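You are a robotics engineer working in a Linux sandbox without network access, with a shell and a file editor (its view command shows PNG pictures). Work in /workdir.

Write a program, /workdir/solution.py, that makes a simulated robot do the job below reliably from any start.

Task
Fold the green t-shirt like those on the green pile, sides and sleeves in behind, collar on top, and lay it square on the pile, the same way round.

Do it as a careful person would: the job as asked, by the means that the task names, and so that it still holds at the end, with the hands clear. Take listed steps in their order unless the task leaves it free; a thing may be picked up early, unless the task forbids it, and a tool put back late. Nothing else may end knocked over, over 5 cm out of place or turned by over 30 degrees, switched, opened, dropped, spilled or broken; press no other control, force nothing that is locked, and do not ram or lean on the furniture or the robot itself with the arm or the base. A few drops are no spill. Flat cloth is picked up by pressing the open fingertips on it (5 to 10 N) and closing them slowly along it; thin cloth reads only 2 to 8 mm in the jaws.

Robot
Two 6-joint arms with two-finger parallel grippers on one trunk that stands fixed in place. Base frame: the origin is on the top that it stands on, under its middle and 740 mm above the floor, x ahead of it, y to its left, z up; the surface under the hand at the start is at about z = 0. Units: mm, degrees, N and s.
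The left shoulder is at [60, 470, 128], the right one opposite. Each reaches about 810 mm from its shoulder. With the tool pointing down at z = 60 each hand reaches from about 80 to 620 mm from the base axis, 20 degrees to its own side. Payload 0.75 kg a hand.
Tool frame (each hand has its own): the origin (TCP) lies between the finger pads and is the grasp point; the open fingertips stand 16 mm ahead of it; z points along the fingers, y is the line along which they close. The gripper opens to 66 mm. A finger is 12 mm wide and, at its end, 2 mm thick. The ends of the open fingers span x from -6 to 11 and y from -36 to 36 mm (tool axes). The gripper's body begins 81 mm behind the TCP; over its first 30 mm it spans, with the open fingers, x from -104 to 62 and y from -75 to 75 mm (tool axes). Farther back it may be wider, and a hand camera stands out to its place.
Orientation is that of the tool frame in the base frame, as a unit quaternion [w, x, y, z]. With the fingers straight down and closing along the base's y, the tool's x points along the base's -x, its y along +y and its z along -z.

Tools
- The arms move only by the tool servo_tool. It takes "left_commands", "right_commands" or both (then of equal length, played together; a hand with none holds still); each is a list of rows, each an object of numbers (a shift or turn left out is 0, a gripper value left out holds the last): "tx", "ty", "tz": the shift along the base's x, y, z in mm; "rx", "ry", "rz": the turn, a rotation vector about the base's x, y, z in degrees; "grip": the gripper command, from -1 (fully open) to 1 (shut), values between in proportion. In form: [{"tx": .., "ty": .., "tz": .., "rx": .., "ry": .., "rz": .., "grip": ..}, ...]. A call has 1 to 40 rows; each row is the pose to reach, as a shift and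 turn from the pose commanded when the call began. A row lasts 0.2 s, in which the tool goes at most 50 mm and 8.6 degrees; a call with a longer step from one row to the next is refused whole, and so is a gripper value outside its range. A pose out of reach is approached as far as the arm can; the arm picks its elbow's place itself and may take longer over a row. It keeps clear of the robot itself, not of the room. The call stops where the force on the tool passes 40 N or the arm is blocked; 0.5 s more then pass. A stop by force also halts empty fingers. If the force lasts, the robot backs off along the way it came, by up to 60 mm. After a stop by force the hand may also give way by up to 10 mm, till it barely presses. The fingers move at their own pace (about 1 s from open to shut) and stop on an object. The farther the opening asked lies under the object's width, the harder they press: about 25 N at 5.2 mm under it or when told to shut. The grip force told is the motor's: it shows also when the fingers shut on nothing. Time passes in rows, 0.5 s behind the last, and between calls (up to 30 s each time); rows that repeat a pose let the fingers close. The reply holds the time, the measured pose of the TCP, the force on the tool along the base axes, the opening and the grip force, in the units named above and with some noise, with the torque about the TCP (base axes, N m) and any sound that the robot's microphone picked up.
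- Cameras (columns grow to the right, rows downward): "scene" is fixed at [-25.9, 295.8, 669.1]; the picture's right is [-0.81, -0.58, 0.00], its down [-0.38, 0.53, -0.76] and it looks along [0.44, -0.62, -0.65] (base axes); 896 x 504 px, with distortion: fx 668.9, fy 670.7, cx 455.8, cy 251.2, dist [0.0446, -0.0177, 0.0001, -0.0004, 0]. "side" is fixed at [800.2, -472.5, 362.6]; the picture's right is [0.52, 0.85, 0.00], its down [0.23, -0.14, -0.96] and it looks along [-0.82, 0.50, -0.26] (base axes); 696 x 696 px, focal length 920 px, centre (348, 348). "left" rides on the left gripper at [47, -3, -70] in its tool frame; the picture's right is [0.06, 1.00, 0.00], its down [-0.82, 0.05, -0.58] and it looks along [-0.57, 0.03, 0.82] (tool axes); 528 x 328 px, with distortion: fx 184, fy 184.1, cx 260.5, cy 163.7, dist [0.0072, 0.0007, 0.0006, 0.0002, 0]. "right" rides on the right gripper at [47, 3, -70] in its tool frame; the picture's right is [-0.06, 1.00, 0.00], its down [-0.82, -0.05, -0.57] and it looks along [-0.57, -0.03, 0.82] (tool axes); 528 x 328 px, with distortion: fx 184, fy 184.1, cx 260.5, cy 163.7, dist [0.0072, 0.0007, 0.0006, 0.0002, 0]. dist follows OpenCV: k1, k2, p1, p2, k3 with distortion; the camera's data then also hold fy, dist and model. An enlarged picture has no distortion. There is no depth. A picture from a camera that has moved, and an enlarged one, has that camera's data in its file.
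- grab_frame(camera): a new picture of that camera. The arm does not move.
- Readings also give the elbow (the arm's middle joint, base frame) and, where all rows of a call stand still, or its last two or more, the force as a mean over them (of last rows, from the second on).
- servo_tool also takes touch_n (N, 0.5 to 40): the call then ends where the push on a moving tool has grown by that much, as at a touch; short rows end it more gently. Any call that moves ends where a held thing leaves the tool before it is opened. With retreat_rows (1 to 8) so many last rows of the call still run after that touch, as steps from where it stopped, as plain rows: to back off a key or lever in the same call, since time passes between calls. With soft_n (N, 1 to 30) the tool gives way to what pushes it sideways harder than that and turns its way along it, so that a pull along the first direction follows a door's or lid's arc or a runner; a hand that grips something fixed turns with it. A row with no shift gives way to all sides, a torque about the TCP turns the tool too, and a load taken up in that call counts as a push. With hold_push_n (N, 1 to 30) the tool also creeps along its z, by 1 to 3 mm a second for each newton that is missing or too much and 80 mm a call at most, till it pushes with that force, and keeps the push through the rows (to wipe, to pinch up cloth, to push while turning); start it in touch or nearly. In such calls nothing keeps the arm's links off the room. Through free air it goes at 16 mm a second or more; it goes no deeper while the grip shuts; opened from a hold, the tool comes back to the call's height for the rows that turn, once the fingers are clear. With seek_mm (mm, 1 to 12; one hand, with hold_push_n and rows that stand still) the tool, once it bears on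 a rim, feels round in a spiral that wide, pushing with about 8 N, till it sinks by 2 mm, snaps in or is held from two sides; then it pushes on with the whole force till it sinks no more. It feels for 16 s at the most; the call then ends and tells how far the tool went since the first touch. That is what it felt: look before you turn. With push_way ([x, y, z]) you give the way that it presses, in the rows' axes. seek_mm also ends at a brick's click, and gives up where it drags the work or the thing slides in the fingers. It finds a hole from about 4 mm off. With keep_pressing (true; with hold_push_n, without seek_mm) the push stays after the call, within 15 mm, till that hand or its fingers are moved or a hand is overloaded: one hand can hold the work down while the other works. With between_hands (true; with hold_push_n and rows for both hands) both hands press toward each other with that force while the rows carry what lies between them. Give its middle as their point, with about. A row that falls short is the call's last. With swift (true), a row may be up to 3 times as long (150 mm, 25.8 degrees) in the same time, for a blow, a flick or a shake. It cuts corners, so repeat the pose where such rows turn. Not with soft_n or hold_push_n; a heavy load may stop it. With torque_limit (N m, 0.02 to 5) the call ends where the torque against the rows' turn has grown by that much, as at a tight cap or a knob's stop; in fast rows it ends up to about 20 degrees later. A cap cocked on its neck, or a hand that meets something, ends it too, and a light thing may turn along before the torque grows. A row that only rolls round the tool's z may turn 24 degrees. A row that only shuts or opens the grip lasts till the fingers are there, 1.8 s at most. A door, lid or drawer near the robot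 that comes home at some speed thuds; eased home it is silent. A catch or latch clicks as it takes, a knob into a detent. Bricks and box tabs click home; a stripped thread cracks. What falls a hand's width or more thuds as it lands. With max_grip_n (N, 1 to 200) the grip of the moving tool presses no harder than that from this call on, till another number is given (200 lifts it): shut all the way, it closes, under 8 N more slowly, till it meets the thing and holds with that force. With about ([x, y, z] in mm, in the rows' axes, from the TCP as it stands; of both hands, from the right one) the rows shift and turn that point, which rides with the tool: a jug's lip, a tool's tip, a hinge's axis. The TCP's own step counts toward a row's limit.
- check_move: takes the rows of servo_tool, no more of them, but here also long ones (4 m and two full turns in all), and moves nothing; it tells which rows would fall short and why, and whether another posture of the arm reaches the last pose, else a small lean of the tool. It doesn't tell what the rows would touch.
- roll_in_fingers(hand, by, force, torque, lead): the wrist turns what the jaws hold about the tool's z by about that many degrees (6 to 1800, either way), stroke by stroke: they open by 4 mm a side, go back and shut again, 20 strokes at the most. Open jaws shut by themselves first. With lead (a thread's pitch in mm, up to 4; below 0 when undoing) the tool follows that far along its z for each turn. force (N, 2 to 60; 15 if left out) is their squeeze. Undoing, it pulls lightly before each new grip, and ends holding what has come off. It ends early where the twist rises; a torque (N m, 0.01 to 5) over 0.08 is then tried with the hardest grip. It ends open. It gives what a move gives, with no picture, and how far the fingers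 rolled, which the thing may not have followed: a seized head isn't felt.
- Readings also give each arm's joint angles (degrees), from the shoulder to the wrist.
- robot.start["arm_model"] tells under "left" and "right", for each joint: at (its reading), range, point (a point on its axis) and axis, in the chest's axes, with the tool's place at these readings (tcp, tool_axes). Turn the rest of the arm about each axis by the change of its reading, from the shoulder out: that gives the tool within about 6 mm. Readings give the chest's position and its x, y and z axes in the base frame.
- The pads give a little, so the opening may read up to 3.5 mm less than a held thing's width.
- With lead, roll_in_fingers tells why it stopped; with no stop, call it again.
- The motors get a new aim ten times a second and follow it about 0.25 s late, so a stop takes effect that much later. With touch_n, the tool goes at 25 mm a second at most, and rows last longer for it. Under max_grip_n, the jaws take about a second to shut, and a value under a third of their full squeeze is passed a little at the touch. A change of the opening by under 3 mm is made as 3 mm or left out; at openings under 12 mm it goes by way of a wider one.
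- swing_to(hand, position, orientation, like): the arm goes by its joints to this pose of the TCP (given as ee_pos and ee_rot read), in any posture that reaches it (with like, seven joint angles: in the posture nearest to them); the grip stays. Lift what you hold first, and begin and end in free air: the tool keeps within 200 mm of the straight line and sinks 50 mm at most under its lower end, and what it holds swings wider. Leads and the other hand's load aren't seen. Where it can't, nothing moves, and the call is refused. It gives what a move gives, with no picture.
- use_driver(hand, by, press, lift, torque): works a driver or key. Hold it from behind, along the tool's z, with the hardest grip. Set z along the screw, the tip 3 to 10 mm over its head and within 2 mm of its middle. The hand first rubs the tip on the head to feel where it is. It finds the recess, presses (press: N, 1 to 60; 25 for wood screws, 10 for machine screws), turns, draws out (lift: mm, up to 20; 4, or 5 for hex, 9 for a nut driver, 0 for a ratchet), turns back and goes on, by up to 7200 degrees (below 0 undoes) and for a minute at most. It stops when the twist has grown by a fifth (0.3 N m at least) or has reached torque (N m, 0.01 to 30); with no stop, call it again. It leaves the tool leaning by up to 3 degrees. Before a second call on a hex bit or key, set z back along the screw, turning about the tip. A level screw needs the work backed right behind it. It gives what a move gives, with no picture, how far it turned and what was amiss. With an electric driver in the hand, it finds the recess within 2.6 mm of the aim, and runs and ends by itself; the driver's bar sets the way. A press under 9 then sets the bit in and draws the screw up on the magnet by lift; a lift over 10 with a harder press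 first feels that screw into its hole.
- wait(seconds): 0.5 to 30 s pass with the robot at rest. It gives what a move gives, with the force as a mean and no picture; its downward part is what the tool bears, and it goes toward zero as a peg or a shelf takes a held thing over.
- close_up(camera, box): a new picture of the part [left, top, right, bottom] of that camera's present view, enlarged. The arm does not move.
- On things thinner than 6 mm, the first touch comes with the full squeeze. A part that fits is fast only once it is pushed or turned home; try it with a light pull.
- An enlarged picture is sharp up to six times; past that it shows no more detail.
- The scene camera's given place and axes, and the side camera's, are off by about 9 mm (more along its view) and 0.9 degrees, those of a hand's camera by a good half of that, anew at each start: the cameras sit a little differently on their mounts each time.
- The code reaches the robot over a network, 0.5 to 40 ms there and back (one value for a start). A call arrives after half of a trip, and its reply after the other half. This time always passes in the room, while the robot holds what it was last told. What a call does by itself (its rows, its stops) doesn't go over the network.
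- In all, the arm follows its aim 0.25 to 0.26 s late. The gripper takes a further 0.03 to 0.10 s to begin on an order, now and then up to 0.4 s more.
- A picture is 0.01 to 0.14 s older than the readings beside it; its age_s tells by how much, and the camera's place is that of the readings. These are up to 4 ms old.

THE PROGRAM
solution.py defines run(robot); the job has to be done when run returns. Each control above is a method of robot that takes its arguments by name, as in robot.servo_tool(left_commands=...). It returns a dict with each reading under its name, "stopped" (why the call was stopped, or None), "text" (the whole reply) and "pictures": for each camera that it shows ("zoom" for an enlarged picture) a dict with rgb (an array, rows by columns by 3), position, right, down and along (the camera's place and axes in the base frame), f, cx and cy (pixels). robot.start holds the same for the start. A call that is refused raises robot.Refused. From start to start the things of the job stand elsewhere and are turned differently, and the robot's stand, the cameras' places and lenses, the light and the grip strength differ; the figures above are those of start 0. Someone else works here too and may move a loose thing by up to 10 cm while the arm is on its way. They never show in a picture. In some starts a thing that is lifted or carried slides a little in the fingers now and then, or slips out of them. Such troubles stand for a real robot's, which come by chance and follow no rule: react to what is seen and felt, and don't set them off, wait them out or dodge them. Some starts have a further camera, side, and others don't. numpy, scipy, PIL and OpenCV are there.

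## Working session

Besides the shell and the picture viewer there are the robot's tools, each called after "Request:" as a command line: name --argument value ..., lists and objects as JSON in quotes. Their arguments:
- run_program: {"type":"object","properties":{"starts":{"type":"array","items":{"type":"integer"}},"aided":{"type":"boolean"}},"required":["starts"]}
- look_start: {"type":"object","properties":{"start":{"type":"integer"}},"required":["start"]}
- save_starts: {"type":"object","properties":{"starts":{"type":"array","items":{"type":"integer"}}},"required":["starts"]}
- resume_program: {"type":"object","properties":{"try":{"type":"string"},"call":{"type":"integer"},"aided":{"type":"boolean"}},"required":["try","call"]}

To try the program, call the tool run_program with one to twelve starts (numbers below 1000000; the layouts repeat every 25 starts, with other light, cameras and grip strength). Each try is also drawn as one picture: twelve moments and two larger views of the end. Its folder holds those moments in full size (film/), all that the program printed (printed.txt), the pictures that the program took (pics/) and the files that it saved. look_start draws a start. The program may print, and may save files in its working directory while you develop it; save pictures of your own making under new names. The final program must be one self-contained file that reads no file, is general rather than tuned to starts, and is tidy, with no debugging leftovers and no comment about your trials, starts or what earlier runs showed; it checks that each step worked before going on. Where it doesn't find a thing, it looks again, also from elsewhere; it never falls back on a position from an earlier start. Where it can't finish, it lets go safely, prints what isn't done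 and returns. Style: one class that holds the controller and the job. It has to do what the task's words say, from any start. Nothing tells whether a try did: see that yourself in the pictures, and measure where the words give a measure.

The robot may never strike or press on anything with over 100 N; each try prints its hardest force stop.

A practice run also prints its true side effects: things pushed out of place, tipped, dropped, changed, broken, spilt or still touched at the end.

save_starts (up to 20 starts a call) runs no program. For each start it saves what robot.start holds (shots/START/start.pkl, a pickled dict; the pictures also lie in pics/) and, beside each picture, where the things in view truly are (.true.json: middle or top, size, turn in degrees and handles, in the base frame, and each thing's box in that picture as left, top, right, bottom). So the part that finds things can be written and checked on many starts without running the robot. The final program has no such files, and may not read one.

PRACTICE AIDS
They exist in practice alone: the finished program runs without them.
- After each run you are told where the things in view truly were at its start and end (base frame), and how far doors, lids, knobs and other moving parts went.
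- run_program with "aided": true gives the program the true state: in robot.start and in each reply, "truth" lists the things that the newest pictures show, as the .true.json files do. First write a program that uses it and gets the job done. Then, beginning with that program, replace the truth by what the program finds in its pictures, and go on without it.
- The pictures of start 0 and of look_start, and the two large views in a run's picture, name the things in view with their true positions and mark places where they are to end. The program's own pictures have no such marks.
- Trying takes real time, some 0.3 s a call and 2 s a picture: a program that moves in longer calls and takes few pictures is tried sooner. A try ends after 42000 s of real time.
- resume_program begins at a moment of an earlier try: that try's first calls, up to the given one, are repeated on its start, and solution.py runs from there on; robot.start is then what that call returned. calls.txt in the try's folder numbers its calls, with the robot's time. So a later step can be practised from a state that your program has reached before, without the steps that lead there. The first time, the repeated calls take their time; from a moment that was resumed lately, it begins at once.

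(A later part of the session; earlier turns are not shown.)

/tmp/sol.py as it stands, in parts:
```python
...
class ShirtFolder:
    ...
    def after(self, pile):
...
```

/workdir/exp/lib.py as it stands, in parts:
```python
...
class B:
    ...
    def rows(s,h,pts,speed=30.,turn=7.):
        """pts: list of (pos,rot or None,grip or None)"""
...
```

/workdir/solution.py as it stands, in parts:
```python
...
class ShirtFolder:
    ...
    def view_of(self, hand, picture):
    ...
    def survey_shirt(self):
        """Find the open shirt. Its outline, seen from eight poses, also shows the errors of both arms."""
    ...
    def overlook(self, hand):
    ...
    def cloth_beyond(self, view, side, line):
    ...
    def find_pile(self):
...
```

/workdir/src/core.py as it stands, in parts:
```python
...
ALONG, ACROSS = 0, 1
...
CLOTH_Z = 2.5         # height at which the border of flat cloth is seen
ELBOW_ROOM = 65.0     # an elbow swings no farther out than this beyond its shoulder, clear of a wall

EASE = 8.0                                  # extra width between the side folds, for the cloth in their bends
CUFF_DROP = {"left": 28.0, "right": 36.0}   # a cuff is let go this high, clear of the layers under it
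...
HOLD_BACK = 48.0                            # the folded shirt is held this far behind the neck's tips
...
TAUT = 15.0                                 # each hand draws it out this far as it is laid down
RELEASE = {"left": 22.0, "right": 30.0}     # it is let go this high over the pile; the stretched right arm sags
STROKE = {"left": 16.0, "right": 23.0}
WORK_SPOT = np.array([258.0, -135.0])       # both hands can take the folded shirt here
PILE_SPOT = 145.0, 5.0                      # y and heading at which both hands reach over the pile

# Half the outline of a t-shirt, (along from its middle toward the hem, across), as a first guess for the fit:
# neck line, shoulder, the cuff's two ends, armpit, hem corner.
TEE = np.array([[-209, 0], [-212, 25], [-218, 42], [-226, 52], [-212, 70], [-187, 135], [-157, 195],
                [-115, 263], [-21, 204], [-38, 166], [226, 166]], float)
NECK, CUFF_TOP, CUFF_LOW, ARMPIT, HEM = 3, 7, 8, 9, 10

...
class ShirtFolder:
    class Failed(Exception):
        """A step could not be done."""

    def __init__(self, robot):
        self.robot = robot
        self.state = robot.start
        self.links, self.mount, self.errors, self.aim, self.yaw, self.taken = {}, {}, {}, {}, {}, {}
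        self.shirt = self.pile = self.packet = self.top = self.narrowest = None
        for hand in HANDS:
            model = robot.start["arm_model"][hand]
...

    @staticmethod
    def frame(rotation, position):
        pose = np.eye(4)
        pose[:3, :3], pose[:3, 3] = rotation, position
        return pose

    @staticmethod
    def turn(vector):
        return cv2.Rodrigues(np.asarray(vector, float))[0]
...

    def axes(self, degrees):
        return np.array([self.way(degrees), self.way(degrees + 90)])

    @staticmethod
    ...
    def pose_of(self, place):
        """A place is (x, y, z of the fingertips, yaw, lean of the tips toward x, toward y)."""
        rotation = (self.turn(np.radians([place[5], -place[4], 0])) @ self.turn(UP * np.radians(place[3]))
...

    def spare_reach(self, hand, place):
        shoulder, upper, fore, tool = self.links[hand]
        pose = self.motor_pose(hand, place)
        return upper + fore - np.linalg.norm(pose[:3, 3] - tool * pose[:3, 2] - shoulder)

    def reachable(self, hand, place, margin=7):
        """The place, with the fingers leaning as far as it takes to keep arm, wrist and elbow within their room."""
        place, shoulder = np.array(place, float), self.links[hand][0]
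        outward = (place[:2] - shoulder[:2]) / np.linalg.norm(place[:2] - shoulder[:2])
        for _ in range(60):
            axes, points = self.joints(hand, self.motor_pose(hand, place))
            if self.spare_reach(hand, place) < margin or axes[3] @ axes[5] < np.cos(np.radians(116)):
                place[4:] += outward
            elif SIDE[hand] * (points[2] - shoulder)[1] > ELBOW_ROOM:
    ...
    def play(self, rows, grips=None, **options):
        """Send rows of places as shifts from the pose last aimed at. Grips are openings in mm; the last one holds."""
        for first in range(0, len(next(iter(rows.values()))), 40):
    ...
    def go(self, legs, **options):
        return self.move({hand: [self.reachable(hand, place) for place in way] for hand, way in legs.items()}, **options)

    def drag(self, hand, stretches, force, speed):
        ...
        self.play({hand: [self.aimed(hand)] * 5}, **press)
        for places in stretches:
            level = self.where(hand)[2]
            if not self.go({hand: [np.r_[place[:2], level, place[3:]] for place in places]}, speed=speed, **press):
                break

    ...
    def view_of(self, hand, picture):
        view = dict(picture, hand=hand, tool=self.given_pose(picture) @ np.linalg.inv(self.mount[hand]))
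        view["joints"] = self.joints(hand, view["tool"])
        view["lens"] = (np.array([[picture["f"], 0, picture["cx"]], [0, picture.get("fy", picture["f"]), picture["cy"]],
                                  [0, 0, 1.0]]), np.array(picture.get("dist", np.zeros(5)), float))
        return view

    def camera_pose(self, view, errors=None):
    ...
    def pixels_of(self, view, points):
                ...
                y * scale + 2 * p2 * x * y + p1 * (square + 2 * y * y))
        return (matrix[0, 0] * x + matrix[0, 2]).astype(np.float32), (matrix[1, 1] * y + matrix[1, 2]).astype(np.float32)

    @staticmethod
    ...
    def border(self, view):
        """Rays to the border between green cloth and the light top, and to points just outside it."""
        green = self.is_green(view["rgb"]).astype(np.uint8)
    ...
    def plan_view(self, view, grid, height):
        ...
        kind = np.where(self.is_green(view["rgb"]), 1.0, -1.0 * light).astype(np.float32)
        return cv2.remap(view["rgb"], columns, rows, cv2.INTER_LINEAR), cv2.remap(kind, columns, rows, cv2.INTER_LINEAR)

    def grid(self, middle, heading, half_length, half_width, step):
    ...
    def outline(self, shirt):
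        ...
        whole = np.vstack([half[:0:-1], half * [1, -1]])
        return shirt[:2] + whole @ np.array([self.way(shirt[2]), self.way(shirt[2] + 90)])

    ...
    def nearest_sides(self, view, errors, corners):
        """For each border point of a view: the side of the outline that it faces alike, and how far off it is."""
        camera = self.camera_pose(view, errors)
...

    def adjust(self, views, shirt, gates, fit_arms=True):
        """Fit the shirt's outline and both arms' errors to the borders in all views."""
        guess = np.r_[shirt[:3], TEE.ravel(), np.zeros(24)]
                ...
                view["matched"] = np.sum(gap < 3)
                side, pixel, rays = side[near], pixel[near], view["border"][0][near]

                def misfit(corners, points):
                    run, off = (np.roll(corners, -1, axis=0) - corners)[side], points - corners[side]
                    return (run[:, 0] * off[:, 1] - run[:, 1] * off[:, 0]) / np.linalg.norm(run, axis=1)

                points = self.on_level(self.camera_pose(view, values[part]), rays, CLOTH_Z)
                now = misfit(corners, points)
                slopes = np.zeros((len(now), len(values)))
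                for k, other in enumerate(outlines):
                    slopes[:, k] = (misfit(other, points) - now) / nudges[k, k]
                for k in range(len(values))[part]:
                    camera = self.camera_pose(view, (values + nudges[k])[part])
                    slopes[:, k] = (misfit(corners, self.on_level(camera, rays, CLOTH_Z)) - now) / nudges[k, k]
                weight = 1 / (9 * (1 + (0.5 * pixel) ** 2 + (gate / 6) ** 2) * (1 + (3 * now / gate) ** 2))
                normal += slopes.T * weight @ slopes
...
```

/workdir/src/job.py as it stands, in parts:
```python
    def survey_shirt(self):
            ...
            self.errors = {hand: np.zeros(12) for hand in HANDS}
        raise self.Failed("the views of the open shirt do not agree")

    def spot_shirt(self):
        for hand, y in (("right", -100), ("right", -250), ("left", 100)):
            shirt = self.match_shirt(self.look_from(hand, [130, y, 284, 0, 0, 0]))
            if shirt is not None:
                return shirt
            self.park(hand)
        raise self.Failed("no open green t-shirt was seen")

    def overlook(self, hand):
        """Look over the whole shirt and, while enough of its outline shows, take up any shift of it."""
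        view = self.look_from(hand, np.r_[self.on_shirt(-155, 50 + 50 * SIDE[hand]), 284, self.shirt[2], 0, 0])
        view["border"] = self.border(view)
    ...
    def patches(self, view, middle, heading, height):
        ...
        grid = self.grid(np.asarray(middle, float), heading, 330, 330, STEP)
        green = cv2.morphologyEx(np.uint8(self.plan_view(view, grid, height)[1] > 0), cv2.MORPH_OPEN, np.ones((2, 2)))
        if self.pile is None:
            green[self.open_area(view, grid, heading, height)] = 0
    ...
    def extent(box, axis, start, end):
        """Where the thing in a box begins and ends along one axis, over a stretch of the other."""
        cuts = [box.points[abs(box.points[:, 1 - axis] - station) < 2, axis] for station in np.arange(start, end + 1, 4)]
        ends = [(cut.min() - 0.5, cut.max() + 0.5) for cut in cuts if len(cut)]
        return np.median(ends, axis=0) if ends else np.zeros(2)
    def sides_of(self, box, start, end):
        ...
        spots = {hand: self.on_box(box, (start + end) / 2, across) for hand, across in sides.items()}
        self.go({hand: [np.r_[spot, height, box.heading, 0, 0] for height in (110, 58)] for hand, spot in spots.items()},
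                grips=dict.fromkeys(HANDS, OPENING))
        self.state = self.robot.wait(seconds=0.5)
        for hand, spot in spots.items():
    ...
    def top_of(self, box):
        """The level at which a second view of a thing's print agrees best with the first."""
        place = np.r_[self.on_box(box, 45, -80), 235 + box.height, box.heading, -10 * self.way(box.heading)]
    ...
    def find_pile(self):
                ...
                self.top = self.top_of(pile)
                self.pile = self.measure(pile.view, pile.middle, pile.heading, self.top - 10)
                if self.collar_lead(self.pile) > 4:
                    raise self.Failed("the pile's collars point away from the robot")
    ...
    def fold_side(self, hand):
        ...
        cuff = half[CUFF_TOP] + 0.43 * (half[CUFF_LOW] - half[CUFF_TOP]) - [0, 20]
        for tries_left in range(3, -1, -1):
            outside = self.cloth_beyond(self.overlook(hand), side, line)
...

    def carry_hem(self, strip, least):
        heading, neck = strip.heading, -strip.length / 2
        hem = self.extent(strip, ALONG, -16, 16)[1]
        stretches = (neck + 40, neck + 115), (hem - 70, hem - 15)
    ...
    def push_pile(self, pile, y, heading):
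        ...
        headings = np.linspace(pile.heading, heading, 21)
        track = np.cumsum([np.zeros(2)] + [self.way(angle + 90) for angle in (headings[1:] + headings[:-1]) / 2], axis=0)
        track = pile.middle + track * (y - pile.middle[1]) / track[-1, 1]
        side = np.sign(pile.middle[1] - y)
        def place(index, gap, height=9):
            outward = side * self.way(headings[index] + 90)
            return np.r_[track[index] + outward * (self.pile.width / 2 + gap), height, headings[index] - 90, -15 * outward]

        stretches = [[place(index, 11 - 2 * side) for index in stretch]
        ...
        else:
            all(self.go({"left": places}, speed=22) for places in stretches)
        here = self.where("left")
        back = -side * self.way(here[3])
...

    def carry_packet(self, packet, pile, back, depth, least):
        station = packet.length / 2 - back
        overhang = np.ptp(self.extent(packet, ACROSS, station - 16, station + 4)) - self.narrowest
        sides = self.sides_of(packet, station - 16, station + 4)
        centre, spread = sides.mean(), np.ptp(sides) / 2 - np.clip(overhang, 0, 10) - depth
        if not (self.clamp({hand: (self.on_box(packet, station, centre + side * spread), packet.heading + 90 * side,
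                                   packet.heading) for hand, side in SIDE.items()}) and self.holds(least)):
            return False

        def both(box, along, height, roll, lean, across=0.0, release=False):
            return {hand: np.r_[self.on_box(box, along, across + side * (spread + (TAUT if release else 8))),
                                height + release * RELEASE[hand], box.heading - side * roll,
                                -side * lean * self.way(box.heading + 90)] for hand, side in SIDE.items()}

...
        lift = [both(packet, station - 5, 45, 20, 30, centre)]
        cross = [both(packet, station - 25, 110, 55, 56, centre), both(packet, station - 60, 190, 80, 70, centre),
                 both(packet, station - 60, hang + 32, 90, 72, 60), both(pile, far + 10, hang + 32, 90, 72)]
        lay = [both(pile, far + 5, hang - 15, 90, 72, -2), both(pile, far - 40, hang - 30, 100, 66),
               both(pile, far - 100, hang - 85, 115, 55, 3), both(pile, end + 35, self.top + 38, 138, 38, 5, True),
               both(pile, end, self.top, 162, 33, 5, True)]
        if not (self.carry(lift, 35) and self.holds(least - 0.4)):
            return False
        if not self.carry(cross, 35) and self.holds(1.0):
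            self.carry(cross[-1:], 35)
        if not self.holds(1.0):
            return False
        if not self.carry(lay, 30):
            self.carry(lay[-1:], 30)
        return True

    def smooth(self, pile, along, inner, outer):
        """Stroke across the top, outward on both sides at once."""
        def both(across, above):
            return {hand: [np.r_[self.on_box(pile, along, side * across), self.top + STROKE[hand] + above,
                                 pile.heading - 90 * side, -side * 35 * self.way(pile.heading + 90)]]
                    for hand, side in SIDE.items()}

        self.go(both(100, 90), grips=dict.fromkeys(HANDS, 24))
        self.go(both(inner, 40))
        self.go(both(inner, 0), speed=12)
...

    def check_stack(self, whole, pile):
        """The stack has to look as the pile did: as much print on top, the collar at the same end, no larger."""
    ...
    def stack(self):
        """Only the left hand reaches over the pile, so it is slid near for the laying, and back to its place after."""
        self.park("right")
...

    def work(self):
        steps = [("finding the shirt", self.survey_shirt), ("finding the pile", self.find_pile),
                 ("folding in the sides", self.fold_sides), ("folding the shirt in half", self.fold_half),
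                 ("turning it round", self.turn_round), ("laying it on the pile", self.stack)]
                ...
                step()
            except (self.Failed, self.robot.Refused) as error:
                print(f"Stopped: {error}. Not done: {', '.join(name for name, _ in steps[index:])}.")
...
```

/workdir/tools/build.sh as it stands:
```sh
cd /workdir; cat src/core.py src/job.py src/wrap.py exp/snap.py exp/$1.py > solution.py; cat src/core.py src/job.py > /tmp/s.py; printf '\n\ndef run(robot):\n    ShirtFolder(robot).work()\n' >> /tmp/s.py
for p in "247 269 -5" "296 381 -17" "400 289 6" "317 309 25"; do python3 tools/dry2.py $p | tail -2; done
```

```bash
cd /workdir && cp src/core.py src/core_022.py && cp src/job.py src/job_022.py && python3 - <<'E'
c=open('src/core.py').read(); j=open('src/job.py').read()
def rep(s,a,b):
    assert s.count(a)==1,(a,s.count(a)); return s.replace(a,b)

c='''"""Fold the green t-shirt like those on the green pile and lay it on the pile.

The shirt lies face down with its neck toward the robot. Its sides are swung in by the cuffs and its hem is carried up
to the shoulders. It is then turned round, taken in both hands and laid over onto the pile, collar up. All is measured
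with the hand cameras. Units are mm and degrees in the base frame; a heading is an angle about z from the x axis.
"""
'''+c
a=c.index('EASE = 8.0'); b=c.index('# Half the outline')
c=c[:a]+'''EASE = 8.0                                  # extra width between the side folds, for the cloth in their bends
CUFF_DROP = {"left": 28.0, "right": 36.0}   # a cuff is let go this high, clear of the layers under it
HEM_SHORT = 28.0                            # the hem is laid this far short of the neck's tips
HOLD_BACK = 48.0                            # the folded shirt is held this far behind the neck's tips
BITE = 35.0                                 # and this far in from its sides
TAUT = 8.0, 15.0                            # each hand draws it outward this far to carry it and to lay it down
RELEASE = 22.0                              # it is let go this high over the pile
STROKE = 16.0                               # and smoothed at this height over the pile
SAG = {"left": 0.0, "right": 8.0}           # the right arm is stretched out there and sinks as it moves
WORK_SPOT = np.array([258.0, -135.0])       # both hands can take the folded shirt here
PILE_SPOT = 145.0, 5.0                      # y and heading at which both hands reach over the pile

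'''+c[b:]
c=rep(c,'''    class Failed(Exception):
        """A step could not be done."""

''','''    """The controller for both arms and the steps of the job. A step that cannot be done raises RuntimeError."""

''')
c=rep(c,'''        self.links, self.mount, self.errors, self.aim, self.yaw, self.taken = {}, {}, {}, {}, {}, {}
        self.shirt = self.pile = self.packet = self.top = self.narrowest = None
''','''        self.links, self.mount, self.errors = {}, {}, {}    # each arm's model, its camera's mount, their errors
        self.aim, self.yaw = {}, {}                         # the pose and yaw that each hand was last sent to
        self.taken = {}                                     # for each hand that holds cloth, where it took it
        self.shirt = self.packet = self.narrowest = None    # the open shirt, the folded one, its narrower half's width
        self.pile = self.top = None                         # the pile's box and its height
''')
c=rep(c,'''    def axes(self, degrees):
''','''    def axes(self, degrees):
        """The way of a heading and the way to its left, as rows."""
''')
c=rep(c,'''        """A place is (x, y, z of the fingertips, yaw, lean of the tips toward x, toward y)."""''',
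 '''        """The tool's pose at a place: (x, y, z of the fingertips, yaw, lean of the tips toward x, toward y)."""''')
c=rep(c,'''    def spare_reach(self, hand, place):
        shoulder, upper, fore, tool = self.links[hand]
        pose = self.motor_pose(hand, place)
        return upper + fore - np.linalg.norm(pose[:3, 3] - tool * pose[:3, 2] - shoulder)

''','')
c=rep(c,'''        place, shoulder = np.array(place, float), self.links[hand][0]
''','''        place, (shoulder, upper, fore, _) = np.array(place, float), self.links[hand]
''')
c=rep(c,'''            if self.spare_reach(hand, place) < margin or axes[3] @ axes[5] < np.cos(np.radians(116)):
''','''            stretched = np.linalg.norm(points[3] - shoulder) > upper + fore - margin
            if stretched or axes[3] @ axes[5] < np.cos(np.radians(WRIST_BEND)):
''')
c=rep(c,'''ELBOW_ROOM = 65.0 ''','''WRIST_BEND = 116.0    # the wrist bends no farther than this
ELBOW_ROOM = 65.0 ''')
c=rep(c,'''        """Send rows of places as shifts from the pose last aimed at. Grips are openings in mm; the last one holds."""''',
'''        """Send rows of places and tell whether all were reached. Grips are openings; the last one holds."""''')
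c=rep(c,'''        return self.move({hand: [self.reachable(hand, place) for place in way] for hand, way in legs.items()}, **options)
''','''        """Move through waypoints that are first brought within each arm's reach."""
        legs = {hand: [self.reachable(hand, place) for place in way] for hand, way in legs.items()}
        return self.move(legs, **options)
''')
c=rep(c,'''            level = self.where(hand)[2]
            if not self.go({hand: [np.r_[place[:2], level, place[3:]] for place in places]}, speed=speed, **press):
''','''            level = self.where(hand)[2]
            if not self.go({hand: [np.r_[place[:2], level, place[3:]] for place in places]}, speed=speed, **press):
''')
c=rep(c,'''        view = dict(picture, hand=hand, tool=self.given_pose(picture) @ np.linalg.inv(self.mount[hand]))
        view["joints"] = self.joints(hand, view["tool"])
        view["lens"] = (np.array([[picture["f"], 0, picture["cx"]], [0, picture.get("fy", picture["f"]), picture["cy"]],
                                  [0, 0, 1.0]]), np.array(picture.get("dist", np.zeros(5)), float))
        return view
''','''        """A hand's picture with its lens and with the arm's posture in which it was taken."""
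        tool = self.given_pose(picture) @ np.linalg.inv(self.mount[hand])
        matrix = [[picture["f"], 0, picture["cx"]], [0, picture.get("fy", picture["f"]), picture["cy"]], [0, 0, 1]]
        lens = np.array(matrix, float), np.array(picture.get("dist", np.zeros(5)), float)
        return dict(picture, hand=hand, tool=tool, joints=self.joints(hand, tool), lens=lens)
''')
c=rep(c,'''        return (matrix[0, 0] * x + matrix[0, 2]).astype(np.float32), (matrix[1, 1] * y + matrix[1, 2]).astype(np.float32)
''','''        return np.float32(matrix[0, 0] * x + matrix[0, 2]), np.float32(matrix[1, 1] * y + matrix[1, 2])
''')
c=rep(c,'''"""Rays to the border between green cloth and the light top, and to points just outside it."""''','''"""Rays to the border between green cloth and the light top, and to points a pixel farther along it."""''')
c=rep(c,'''        return cv2.remap(view["rgb"], columns, rows, cv2.INTER_LINEAR), cv2.remap(kind, columns, rows, cv2.INTER_LINEAR)
''','''        return [cv2.remap(layer, columns, rows, cv2.INTER_LINEAR) for layer in (view["rgb"], kind)]
''')
c=rep(c,'''        return shirt[:2] + whole @ np.array([self.way(shirt[2]), self.way(shirt[2] + 90)])''','''        return shirt[:2] + whole @ self.axes(shirt[2])''')
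c=rep(c,'''        """For each border point of a view: the side of the outline that it faces alike, and how far off it is."""''',
'''        """For each border point: the nearest side of the outline that runs alike, its distance, a pixel's size."""''')
c=rep(c,'''    def adjust(self, views, shirt, gates, fit_arms=True):
        """Fit the shirt's outline and both arms' errors to the borders in all views."""''','''    @staticmethod
    def misfit(corners, side, points):
        """How far each point lies inside its side of an outline."""
        run, off = (np.roll(corners, -1, axis=0) - corners)[side], points - corners[side]
        return (run[:, 0] * off[:, 1] - run[:, 1] * off[:, 0]) / np.linalg.norm(run, axis=1)

    def adjust(self, views, shirt, gates, fit_arms=True):
        """Fit the shirt's outline and both arms' errors to the borders in all views, within ever narrower gates."""''')
c=rep(c,'''                side, pixel, rays = side[near], pixel[near], view["border"][0][near]

                def misfit(corners, points):
                    run, off = (np.roll(corners, -1, axis=0) - corners)[side], points - corners[side]
                    return (run[:, 0] * off[:, 1] - run[:, 1] * off[:, 0]) / np.linalg.norm(run, axis=1)

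''','''                side, pixel, rays = side[near], pixel[near], view["border"][0][near]
''')
c=rep(c,"now = misfit(corners, points)","now = self.misfit(corners, side, points)")
c=rep(c,"(misfit(other, points) - now)","(self.misfit(other, side, points) - now)")
c=rep(c,'''                    camera = self.camera_pose(view, (values + nudges[k])[part])
                    slopes[:, k] = (misfit(corners, self.on_level(camera, rays, CLOTH_Z)) - now) / nudges[k, k]
''','''                    moved = self.on_level(self.camera_pose(view, (values + nudges[k])[part]), rays, CLOTH_Z)
                    slopes[:, k] = (self.misfit(corners, side, moved) - now) / nudges[k, k]
''')
c=rep(c,"NECK, CUFF_TOP, CUFF_LOW, ARMPIT, HEM = 3, 7, 8, 9, 10","CUFF_TOP, CUFF_LOW, HEM = 7, 8, 10")

j=j.replace('self.Failed(','RuntimeError(')
j=rep(j,'''    def spot_shirt(self):
        for hand, y in (("right", -100), ("right", -250), ("left", 100)):
            shirt = self.match_shirt(self.look_from(hand, [130, y, 284, 0, 0, 0]))
            if shirt is not None:
                return shirt
            self.park(hand)
''','''    def spot_shirt(self):
        """Search the table for the open shirt; gives its rough place."""
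        for hand, y in (("right", -100), ("right", -250), ("left", 100)):
            shirt = self.match_shirt(self.look_from(hand, [130, y, 284, 0, 0, 0]))
            if shirt is None:
                self.park(hand)
            elif abs(shirt[2]) > 35:
                raise RuntimeError("the shirt's neck does not point toward the robot")
            else:
                return shirt
''')
j=rep(j,'''        green = cv2.morphologyEx(np.uint8(self.plan_view(view, grid, height)[1] > 0), cv2.MORPH_OPEN, np.ones((2, 2)))
''','''        green = cv2.morphologyEx(np.uint8(self.plan_view(view, grid, height)[1] > 0), cv2.MORPH_OPEN, np.ones((2, 2)))
''')
j=rep(j,'''        cuts = [box.points[abs(box.points[:, 1 - axis] - station) < 2, axis] for station in np.arange(start, end + 1, 4)]
''','''        stations = np.arange(start, end + 1, 4)
        cuts = [box.points[abs(box.points[:, 1 - axis] - station) < 2, axis] for station in stations]
''')
j=rep(j,'''        self.go({hand: [np.r_[spot, height, box.heading, 0, 0] for height in (110, 58)] for hand, spot in spots.items()},
                grips=dict.fromkeys(HANDS, OPENING))
''','''        self.go({hand: [np.r_[spot, z, box.heading, 0, 0] for z in (110, 58)] for hand, spot in spots.items()},
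                grips=dict.fromkeys(HANDS, OPENING))
''')
j=rep(j,'''        """The level at which a second view of a thing's print agrees best with the first."""''','''        """A thing's height, from the level at which a second view of its print agrees best with the first."""''')
j=rep(j,'''                self.pile = self.measure(pile.view, pile.middle, pile.heading, self.top - 10)
''','''                self.pile = self.measure(pile.view, pile.middle, pile.heading, self.top - 10) or pile
''')
j=rep(j,"for tries_left in range(3, -1, -1):","for tries_left in range(4, -1, -1):")
j=rep(j,'''    def carry_hem(self, strip, least):
''','''    def carry_hem(self, strip, least):
        """Pinch both corners of the hem and bring them over the shoulders; tells whether they stayed in the jaws."""
''')
j=rep(j,'''        track = np.cumsum([np.zeros(2)] + [self.way(angle + 90) for angle in (headings[1:] + headings[:-1]) / 2], axis=0)
''','''        steps = [self.way(angle + 90) for angle in (headings[1:] + headings[:-1]) / 2]
        track = np.cumsum([np.zeros(2), *steps], axis=0)
''')
j=rep(j,'''            return np.r_[track[index] + outward * (self.pile.width / 2 + gap), height, headings[index] - 90, -15 * outward]
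''','''            point = track[index] + outward * (self.pile.width / 2 + gap)
            return np.r_[point, height, headings[index] - 90, -15 * outward]
''')
j=rep(j,'''            all(self.go({"left": places}, speed=22) for places in stretches)
''','''            for places in stretches:
                if not self.go({"left": places}, speed=22):
                    break
''')
a=j.index('    def carry_packet('); b=j.index('    def check_stack(')
j=j[:a]+'''    def carry_packet(self, packet, pile, back, depth, least):
        """Clamp the folded shirt, hang it over the pile's far end and lay it back; tells whether it stayed held."""
        station = packet.length / 2 - back
        overhang = np.ptp(self.extent(packet, ACROSS, station - 16, station + 4)) - self.narrowest
        sides = self.sides_of(packet, station - 16, station + 4)
        centre, spread = sides.mean(), np.ptp(sides) / 2 - np.clip(overhang, 0, 10) - depth
        if not (self.clamp({hand: (self.on_box(packet, station, centre + side * spread), packet.heading + 90 * side,
                                   packet.heading) for hand, side in SIDE.items()}) and self.holds(least)):
            return False

        def both(box, along, across, height, roll, lean, low=False):
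            return {hand: np.r_[self.on_box(box, along, across + side * (spread + TAUT[low])), height + low * SAG[hand],
                                box.heading - side * roll, -side * lean * self.way(box.heading + 90)]
                    for hand, side in SIDE.items()}

        hang, far, end = self.top + packet.length - back, packet.length / 2, 8 - station
        lift = [both(packet, station - 5, centre, 45, 20, 30)]
        cross = [both(packet, station - 25, centre, 110, 55, 56), both(packet, station - 60, centre, 190, 80, 70),
                 both(packet, station - 60, 60, hang + 32, 90, 72), both(pile, far + 10, 0, hang + 32, 90, 72)]
        lay = [both(pile, far + 5, -2, hang - 15, 90, 72), both(pile, far - 40, 0, hang - 30, 100, 66),
               both(pile, far - 100, 3, hang - 85, 115, 55),
               both(pile, end + 35, 4, self.top + RELEASE + 38, 138, 38, low=True),
               both(pile, end, 4, self.top + RELEASE, 162, 33, low=True)]
        if not (self.carry(lift, 35) and self.holds(least - 0.4)):
            return False
        if not self.carry(cross, 35) and self.holds(1.0):
            self.carry(cross[-1:], 35)
        if not self.holds(1.0):
            return False
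        if not self.carry(lay, 30):
            self.carry(lay[-1:], 30)
        return True

    def smooth(self, pile, along, inner, outer):
        """Press on the top with both hands and stroke outward, from inner to outer, on both sides at once."""
        def both(across, above, moving=False):
            return {hand: [np.r_[self.on_box(pile, along, side * across),
                                 self.top + STROKE + above + moving * SAG[hand],
                                 pile.heading - 90 * side, -side * 35 * self.way(pile.heading + 90)]]
                    for hand, side in SIDE.items()}

        self.go(both(100, 90, moving=True), grips=dict.fromkeys(HANDS, 24))
        self.go(both(inner, 40))
        for _ in range(2):      # the second move takes out the lag of the first, so that both hands bear alike
            self.go(both(inner, 0), speed=12)
        if outer > inner:
            self.go(both(outer, 0, moving=True), speed=8)
        self.go(both(outer + 6, 85, moving=True))

'''+j[b:]
j=rep(j,'''        """Only the left hand reaches over the pile, so it is slid near for the laying, and back to its place after."""''',
'''        """Slide the pile to where both hands reach over it, lay the shirt on it, and slide it back to its place."""''')
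j=rep(j,'''    def work(self):
''','''    def work(self):
        """Do the steps in their order. Whatever stops one, the hands let go and the rest is told."""
''')
j=rep(j,"except (self.Failed, self.robot.Refused) as error:","except Exception as error:")
open('src/core.py','w').write(c); open('src/job.py','w').write(j)
E
cat > tools/final.sh <<'E'
cd /workdir; cat src/core.py src/job.py > /tmp/s.py; printf '\n\ndef run(robot):\n    ShirtFolder(robot).work()\n' >> /tmp/s.py; cp /tmp/s.py solution.py
for p in "247 269 -5" "296 381 -17" "400 289 6" "317 309 25"; do python3 tools/dry2.py $p | tail -2; done
awk 'length>120{print FILENAME": "FNR": "length}' solution.py; wc -l solution.py
E
bash tools/final.sh; python3 -m pyflakes solution.py 2>&1 | head; cat tools/t_cal.py | head -30
```

```text
The shirt lies folded on the pile.
The shirt lies folded on the pile.
The shirt lies folded on the pile.
The shirt lies folded on the pile.
892 solution.py
python3.13: No module named pyflakes
import sys,time; sys.path[:0]=['tools','src']
from ld import load; import pickle, numpy as np, cv2
from core import *
np.set_printoptions(precision=1,suppress=True,linewidth=170)
class R: pass
for s in range(6):
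    r=R(); r.start=pickle.load(open(f'shots/{s}/start.pkl','rb')); D=load(f'runs/006_start{s}/data.pkl'); ref=None
    for sel in (list(range(1,14))+list(range(15,28)),[15,19,21,25,1,5,7,11],[15,19,21,1,5,7]):
        f=ShirtFolder(r); t=time.time(); V=[]; sh=None
        sel=sorted(sel,key=lambda i:i not in(15,1))
        for i in sel:
            v=f.view_of(D[i][0],D[i][2]); v['border']=f.border(v); V.append(v)
            if sh is None: sh=f.match_shirt(v)
            sh=f.adjust(V,sh,(60,40,25,12) if len(V)<10 else (20,))
        sh=f.adjust(V,sh,(8,5,5))
        tp=np.array([f.true_pose(h,f.pose_of(np.array(p,float)))[:3,3]-np.array(p[:3])-[0,0,16] for h,p in (('left',[200,130,0,0,0,0]),('left',[480,-30,0,-90,0,-25]),('left',[480,330,40,90,0,0]),('right',[200,-330,0,0,0,0]),('right',[480,-170,0,90,0,0]))])
        if ref is None: ref=tp; print(s,'tcp err',tp.ravel())
        else: print('    diff',(tp-ref).ravel())
        print('    ',len(sel),f.outline(sh)[[0,3,17,20]].ravel(),[round(float(v['fit'][0]),1) for v in V][:8],round(time.time()-t,1))
```

```bash
cd /workdir && cat > /tmp/t.py <<'E'
import pickle,sys,numpy as np
np.set_printoptions(precision=1,suppress=True,linewidth=170)
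exec(open('/workdir/solution.py').read())
class R: pass
r=R(); r.start=pickle.load(open('/workdir/shots/0/start.pkl','rb'))
V=[v for v,e,t in pickle.load(open('/workdir/runs/021_start125/views.pkl','rb'))]
f=ShirtFolder(r); it=iter(V)
f.park=lambda *a:None
f.look_from=lambda h,p: f.view_of(h,{k:x for k,x in next(it).items() if k not in('tool','joints','lens','border','matched','hand')})
f.survey_shirt(); print(f.shirt); f.find_pile(); print(f.top,f.pile.middle,f.pile.heading,f.pile.length,f.pile.width)
v=f.overlook('left'); print(f.shirt[:3],v['matched'],len(f.cloth_beyond(v,1,92)))
E
python3 /tmp/t.py; grep -E "^(shirt|TOP|BOX pile|OVER)" runs/021_start125/log.txt | head -5; sed -n 1,215p solution.py
```

```text
[ 281.9 -102.6    0.1 -209.7    0.  -212.3   24.7 -218.8   41.3 -226.5   52.5 -212.9   70.2 -186.6  138.2 -158.4  194.6 -114.6  266.   -20.1  205.1  -36.8  167.   227.6
  165.7]
45.0 [386.1 280.6] -9.0 220.0000000000001 175.00000000000006
[ 281.8 -102.5   -0.1] 198 6977
shirt [ 282.1 -102.7    0.1 -209.7    0.  -212.3   24.7 -218.8   41.3 -226.4   52.5 -212.9   70.2 -186.6  138.2 -158.4  194.6 -114.6  266.   -20.1  205.1  -36.9  167.   227.6  165.7] [None, np.int64(205), np.int64(243), np.int64(267), np.int64(166), np.int64(188), np.int64(230), np.int64(177), np.int64(154)]
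BOX pile [388.5 281.1] -9.0 L 224.4 W 177.7 fill 0.717 collar -5.4 top None
TOP 45.0
OVER None [ 282.1 -102.6   -0.1] 198
OVER L [284.6 -98.4  -1.8] 100
"""Fold the green t-shirt like those on the green pile and lay it on the pile.

The shirt lies face down with its neck toward the robot. Its sides are swung in by the cuffs and its hem is carried up
to the shoulders. It is then turned round, taken in both hands and laid over onto the pile, collar up. All is measured
with the hand cameras. Units are mm and degrees in the base frame; a heading is an angle about z from the x axis.
"""
from types import SimpleNamespace

import cv2
import numpy as np
from scipy.ndimage import map_coordinates
from scipy.spatial.transform import Rotation

HANDS = ("left", "right")
SIDE = {"left": 1, "right": -1}
PARK = {"left": [300, 400, 280, -20, 0, 0], "right": [300, -420, 280, 20, 0, 0]}
UP = np.array([0.0, 0.0, 1.0])
ALONG, ACROSS = 0, 1
TIP = 16.0            # fingertips ahead of the TCP
OPENING = 66.0
STEP = 2.0            # mesh of the grids on which pictures are measured
CLOTH_Z = 2.5         # height at which the border of flat cloth is seen
WRIST_BEND = 116.0    # the wrist bends no farther than this
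ELBOW_ROOM = 65.0     # an elbow swings no farther out than this beyond its shoulder, clear of a wall

EASE = 8.0                                  # extra width between the side folds, for the cloth in their bends
CUFF_DROP = {"left": 28.0, "right": 36.0}   # a cuff is let go this high, clear of the layers under it
HEM_SHORT = 28.0                            # the hem is laid this far short of the neck's tips
HOLD_BACK = 48.0                            # the folded shirt is held this far behind the neck's tips
BITE = 35.0                                 # and this far in from its sides
TAUT = 8.0, 15.0                            # each hand draws it outward this far to carry it and to lay it down
RELEASE = 22.0                              # it is let go this high over the pile
STROKE = 16.0                               # and smoothed at this height over the pile
SAG = {"left": 0.0, "right": 8.0}           # the right arm is stretched out there and sinks as it moves
WORK_SPOT = np.array([258.0, -135.0])       # both hands can take the folded shirt here
PILE_SPOT = 145.0, 5.0                      # y and heading at which both hands reach over the pile

# Half the outline of a t-shirt, (along from its middle toward the hem, across), as a first guess for the fit:
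# neck line, shoulder, the cuff's two ends, armpit, hem corner.
TEE = np.array([[-209, 0], [-212, 25], [-218, 42], [-226, 52], [-212, 70], [-187, 135], [-157, 195],
                [-115, 263], [-21, 204], [-38, 166], [226, 166]], float)
CUFF_TOP, CUFF_LOW, HEM = 7, 8, 10

# Expected size of an arm's errors: six joint zeros, then the turn and shift of its camera on the mount.
ARM_SPREAD = np.r_[np.radians([1.5, 1.5, 1.5, 2.5, 2.0, 2.5]), np.radians([0.5] * 3), [3.0] * 3]


class ShirtFolder:
    """The controller for both arms and the steps of the job. A step that cannot be done raises RuntimeError."""

    def __init__(self, robot):
        self.robot = robot
        self.state = robot.start
        self.links, self.mount, self.errors = {}, {}, {}    # each arm's model, its camera's mount, their errors
        self.aim, self.yaw = {}, {}                         # the pose and yaw that each hand was last sent to
        self.taken = {}                                     # for each hand that holds cloth, where it took it
        self.shirt = self.packet = self.narrowest = None    # the open shirt, the folded one, its narrower half's width
        self.pile = self.top = None                         # the pile's box and its height
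        for hand in HANDS:
            model = robot.start["arm_model"][hand]
            points = np.array(model["point"] + [model["tcp"]], float) + robot.start["chest position"]
            shoulder, elbow, wrist, tcp = points[[1, 3, 5, 7]]
            self.links[hand] = shoulder, *np.linalg.norm([elbow - shoulder, wrist - elbow, tcp - wrist], axis=1)
            self.aim[hand] = self.reading(hand)
            self.mount[hand] = np.linalg.inv(self.aim[hand]) @ self.given_pose(robot.start["pictures"][hand])
            self.errors[hand] = np.zeros(12)
            self.yaw[hand] = 0.0

    # ------------------------------------------------------------------ geometry

    @staticmethod
    def frame(rotation, position):
        pose = np.eye(4)
        pose[:3, :3], pose[:3, 3] = rotation, position
        return pose

    @staticmethod
    def turn(vector):
        return cv2.Rodrigues(np.asarray(vector, float))[0]

    @staticmethod
    def way(degrees):
        return np.array([np.cos(np.radians(degrees)), np.sin(np.radians(degrees))])

    def axes(self, degrees):
        """The way of a heading and the way to its left, as rows."""
        return np.array([self.way(degrees), self.way(degrees + 90)])

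    @staticmethod
    def heading(vector):
        return np.degrees(np.arctan2(vector[1], vector[0]))

    def pose_of(self, place):
        """The tool's pose at a place: (x, y, z of the fingertips, yaw, lean of the tips toward x, toward y)."""
        rotation = (self.turn(np.radians([place[5], -place[4], 0])) @ self.turn(UP * np.radians(place[3]))
                    @ np.diag([-1.0, 1.0, -1.0]))
        return self.frame(rotation, place[:3] - TIP * rotation[:, 2])

    def place_of(self, pose, near_yaw):
        fingers = pose[:3, 2]
        lean = fingers[:2] / max(np.hypot(*fingers[:2]), 1e-9) * np.degrees(np.arccos(np.clip(-fingers[2], -1, 1)))
        yaw = self.heading(self.turn(np.radians([-lean[1], lean[0], 0])) @ -pose[:3, 0])
        return np.r_[pose[:3, 3] + TIP * fingers, near_yaw + (yaw - near_yaw + 180) % 360 - 180, lean]

    def joints(self, hand, pose):
        """The six joint axes, and a point on each, with the tool at this pose."""
        shoulder, upper, fore, tool = self.links[hand]
        wrist = pose[:3, 3] - tool * pose[:3, 2]
        span = np.linalg.norm(wrist - shoulder)
        out = (wrist - shoulder) / span
        pitch = np.array([-out[1], out[0], 0]) / np.hypot(*out[:2])
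        along = (upper ** 2 - fore ** 2 + span ** 2) / (2 * span)
        elbow = shoulder + out * along + np.cross(out, pitch) * np.sqrt(max(upper ** 2 - along ** 2, 0))
        forearm = (wrist - elbow) / np.linalg.norm(wrist - elbow)
        bend = np.cross(forearm, pose[:3, 2])
        axes = UP, pitch, pitch, forearm, bend / np.linalg.norm(bend), pose[:3, 2]
        return axes, (shoulder, shoulder, elbow, wrist, wrist, wrist)

    def true_pose(self, hand, pose, errors=None, joints=None):
        """Where the tool is when the motors read this pose."""
        errors = self.errors[hand] if errors is None else errors
        change = np.eye(4)
        for axis, point, angle in zip(*(joints or self.joints(hand, pose)), errors):
            rotation = self.turn(axis * angle)
            change = change @ self.frame(rotation, point - rotation @ point)
        return change @ pose

    def motor_pose(self, hand, place):
        """What the motors must read for the fingertips to be at this place."""
        wanted = pose = self.pose_of(place)
        for _ in range(3):
            pose = pose @ np.linalg.inv(self.true_pose(hand, pose)) @ wanted
        return pose

    def reading(self, hand):
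        w, x, y, z = self.state[hand + "_ee_rot"]
        return self.frame(Rotation.from_quat([x, y, z, w]).as_matrix(), self.state[hand + "_ee_pos"])

    def where(self, hand):
        return self.place_of(self.true_pose(hand, self.reading(hand)), self.yaw[hand])

    def aimed(self, hand):
        return self.place_of(self.true_pose(hand, self.aim[hand]), self.yaw[hand])

    def reachable(self, hand, place, margin=7):
        """The place, with the fingers leaning as far as it takes to keep arm, wrist and elbow within their room."""
        place, (shoulder, upper, fore, _) = np.array(place, float), self.links[hand]
        outward = (place[:2] - shoulder[:2]) / np.linalg.norm(place[:2] - shoulder[:2])
        for _ in range(60):
            axes, points = self.joints(hand, self.motor_pose(hand, place))
            stretched = np.linalg.norm(points[3] - shoulder) > upper + fore - margin
            if stretched or axes[3] @ axes[5] < np.cos(np.radians(WRIST_BEND)):
                place[4:] += outward
            elif SIDE[hand] * (points[2] - shoulder)[1] > ELBOW_ROOM:
                place[4:] -= outward
            else:
                break
        return place

    # ------------------------------------------------------------------ motion

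    def rows_through(self, starts, legs, speed):
        """Places row by row for hands that go through their waypoints in step."""
        rows = {hand: [] for hand in legs}
        last = dict(starts)
        for index in range(max(map(len, legs.values()))):
            goals = {hand: np.asarray(way[min(index, len(way) - 1)], float) for hand, way in legs.items()}
            steps = [goals[hand] - last[hand] for hand in legs]
            count = max(1, *(int(np.ceil(max(np.linalg.norm(s[:3]) / speed, np.linalg.norm(s[3:]) / 7.8)))
                             for s in steps))
            for hand, step in zip(legs, steps):
                rows[hand] += [last[hand] + step * (k + 1) / count for k in range(count)]
            last = goals
        return rows

    def play(self, rows, grips=None, **options):
        """Send rows of places and tell whether all were reached. Grips are openings; the last one holds."""
        for first in range(0, len(next(iter(rows.values()))), 40):
            commands = {}
            for hand, places in rows.items():
                base, commands[hand + "_commands"] = self.aim[hand], []
                for index, place in enumerate(places[first:first + 40], first):
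                    pose = self.motor_pose(hand, place)
                    twist = Rotation.from_matrix(pose[:3, :3] @ base[:3, :3].T).as_rotvec(degrees=True)
                    row = dict(zip(("tx", "ty", "tz", "rx", "ry", "rz"),
                                   map(float, (*(pose[:3, 3] - base[:3, 3]), *twist))))
                    if grips and hand in grips:
                        opening = np.take(grips[hand], index, mode="clip")
                        row["grip"] = float(np.clip(1 - 2 * opening / OPENING, -1, 1))
                    commands[hand + "_commands"].append(row)
                self.aim[hand], self.yaw[hand] = pose, place[3]
            self.state = self.robot.servo_tool(**commands, **options)
            if self.state["stopped"] or "out of reach" in self.state["text"]:
                for hand in rows:
                    self.aim[hand] = self.reading(hand)
                return False
        return True

    def move(self, legs, speed=44.0, grips=None, free=True, **options):
        """Go through waypoints. A free hand starts from where it is, which takes out what it lagged behind."""
        if free:
            self.aim.update({hand: self.reading(hand) for hand in legs})
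        return self.play(self.rows_through({hand: self.aimed(hand) for hand in legs}, legs, speed), grips, **options)

    def go(self, legs, **options):
        """Move through waypoints that are first brought within each arm's reach."""
        legs = {hand: [self.reachable(hand, place) for place in way] for hand, way in legs.items()}
        return self.move(legs, **options)

    def drag(self, hand, stretches, force, speed):
        """Press the fingertips down and slide them through stretches of places, at whatever height they bear."""
        press = dict(hold_push_n=force, push_way=[0, 0, -1])
        self.play({hand: [self.aimed(hand)] * 5}, **press)
        for places in stretches:
            level = self.where(hand)[2]
```

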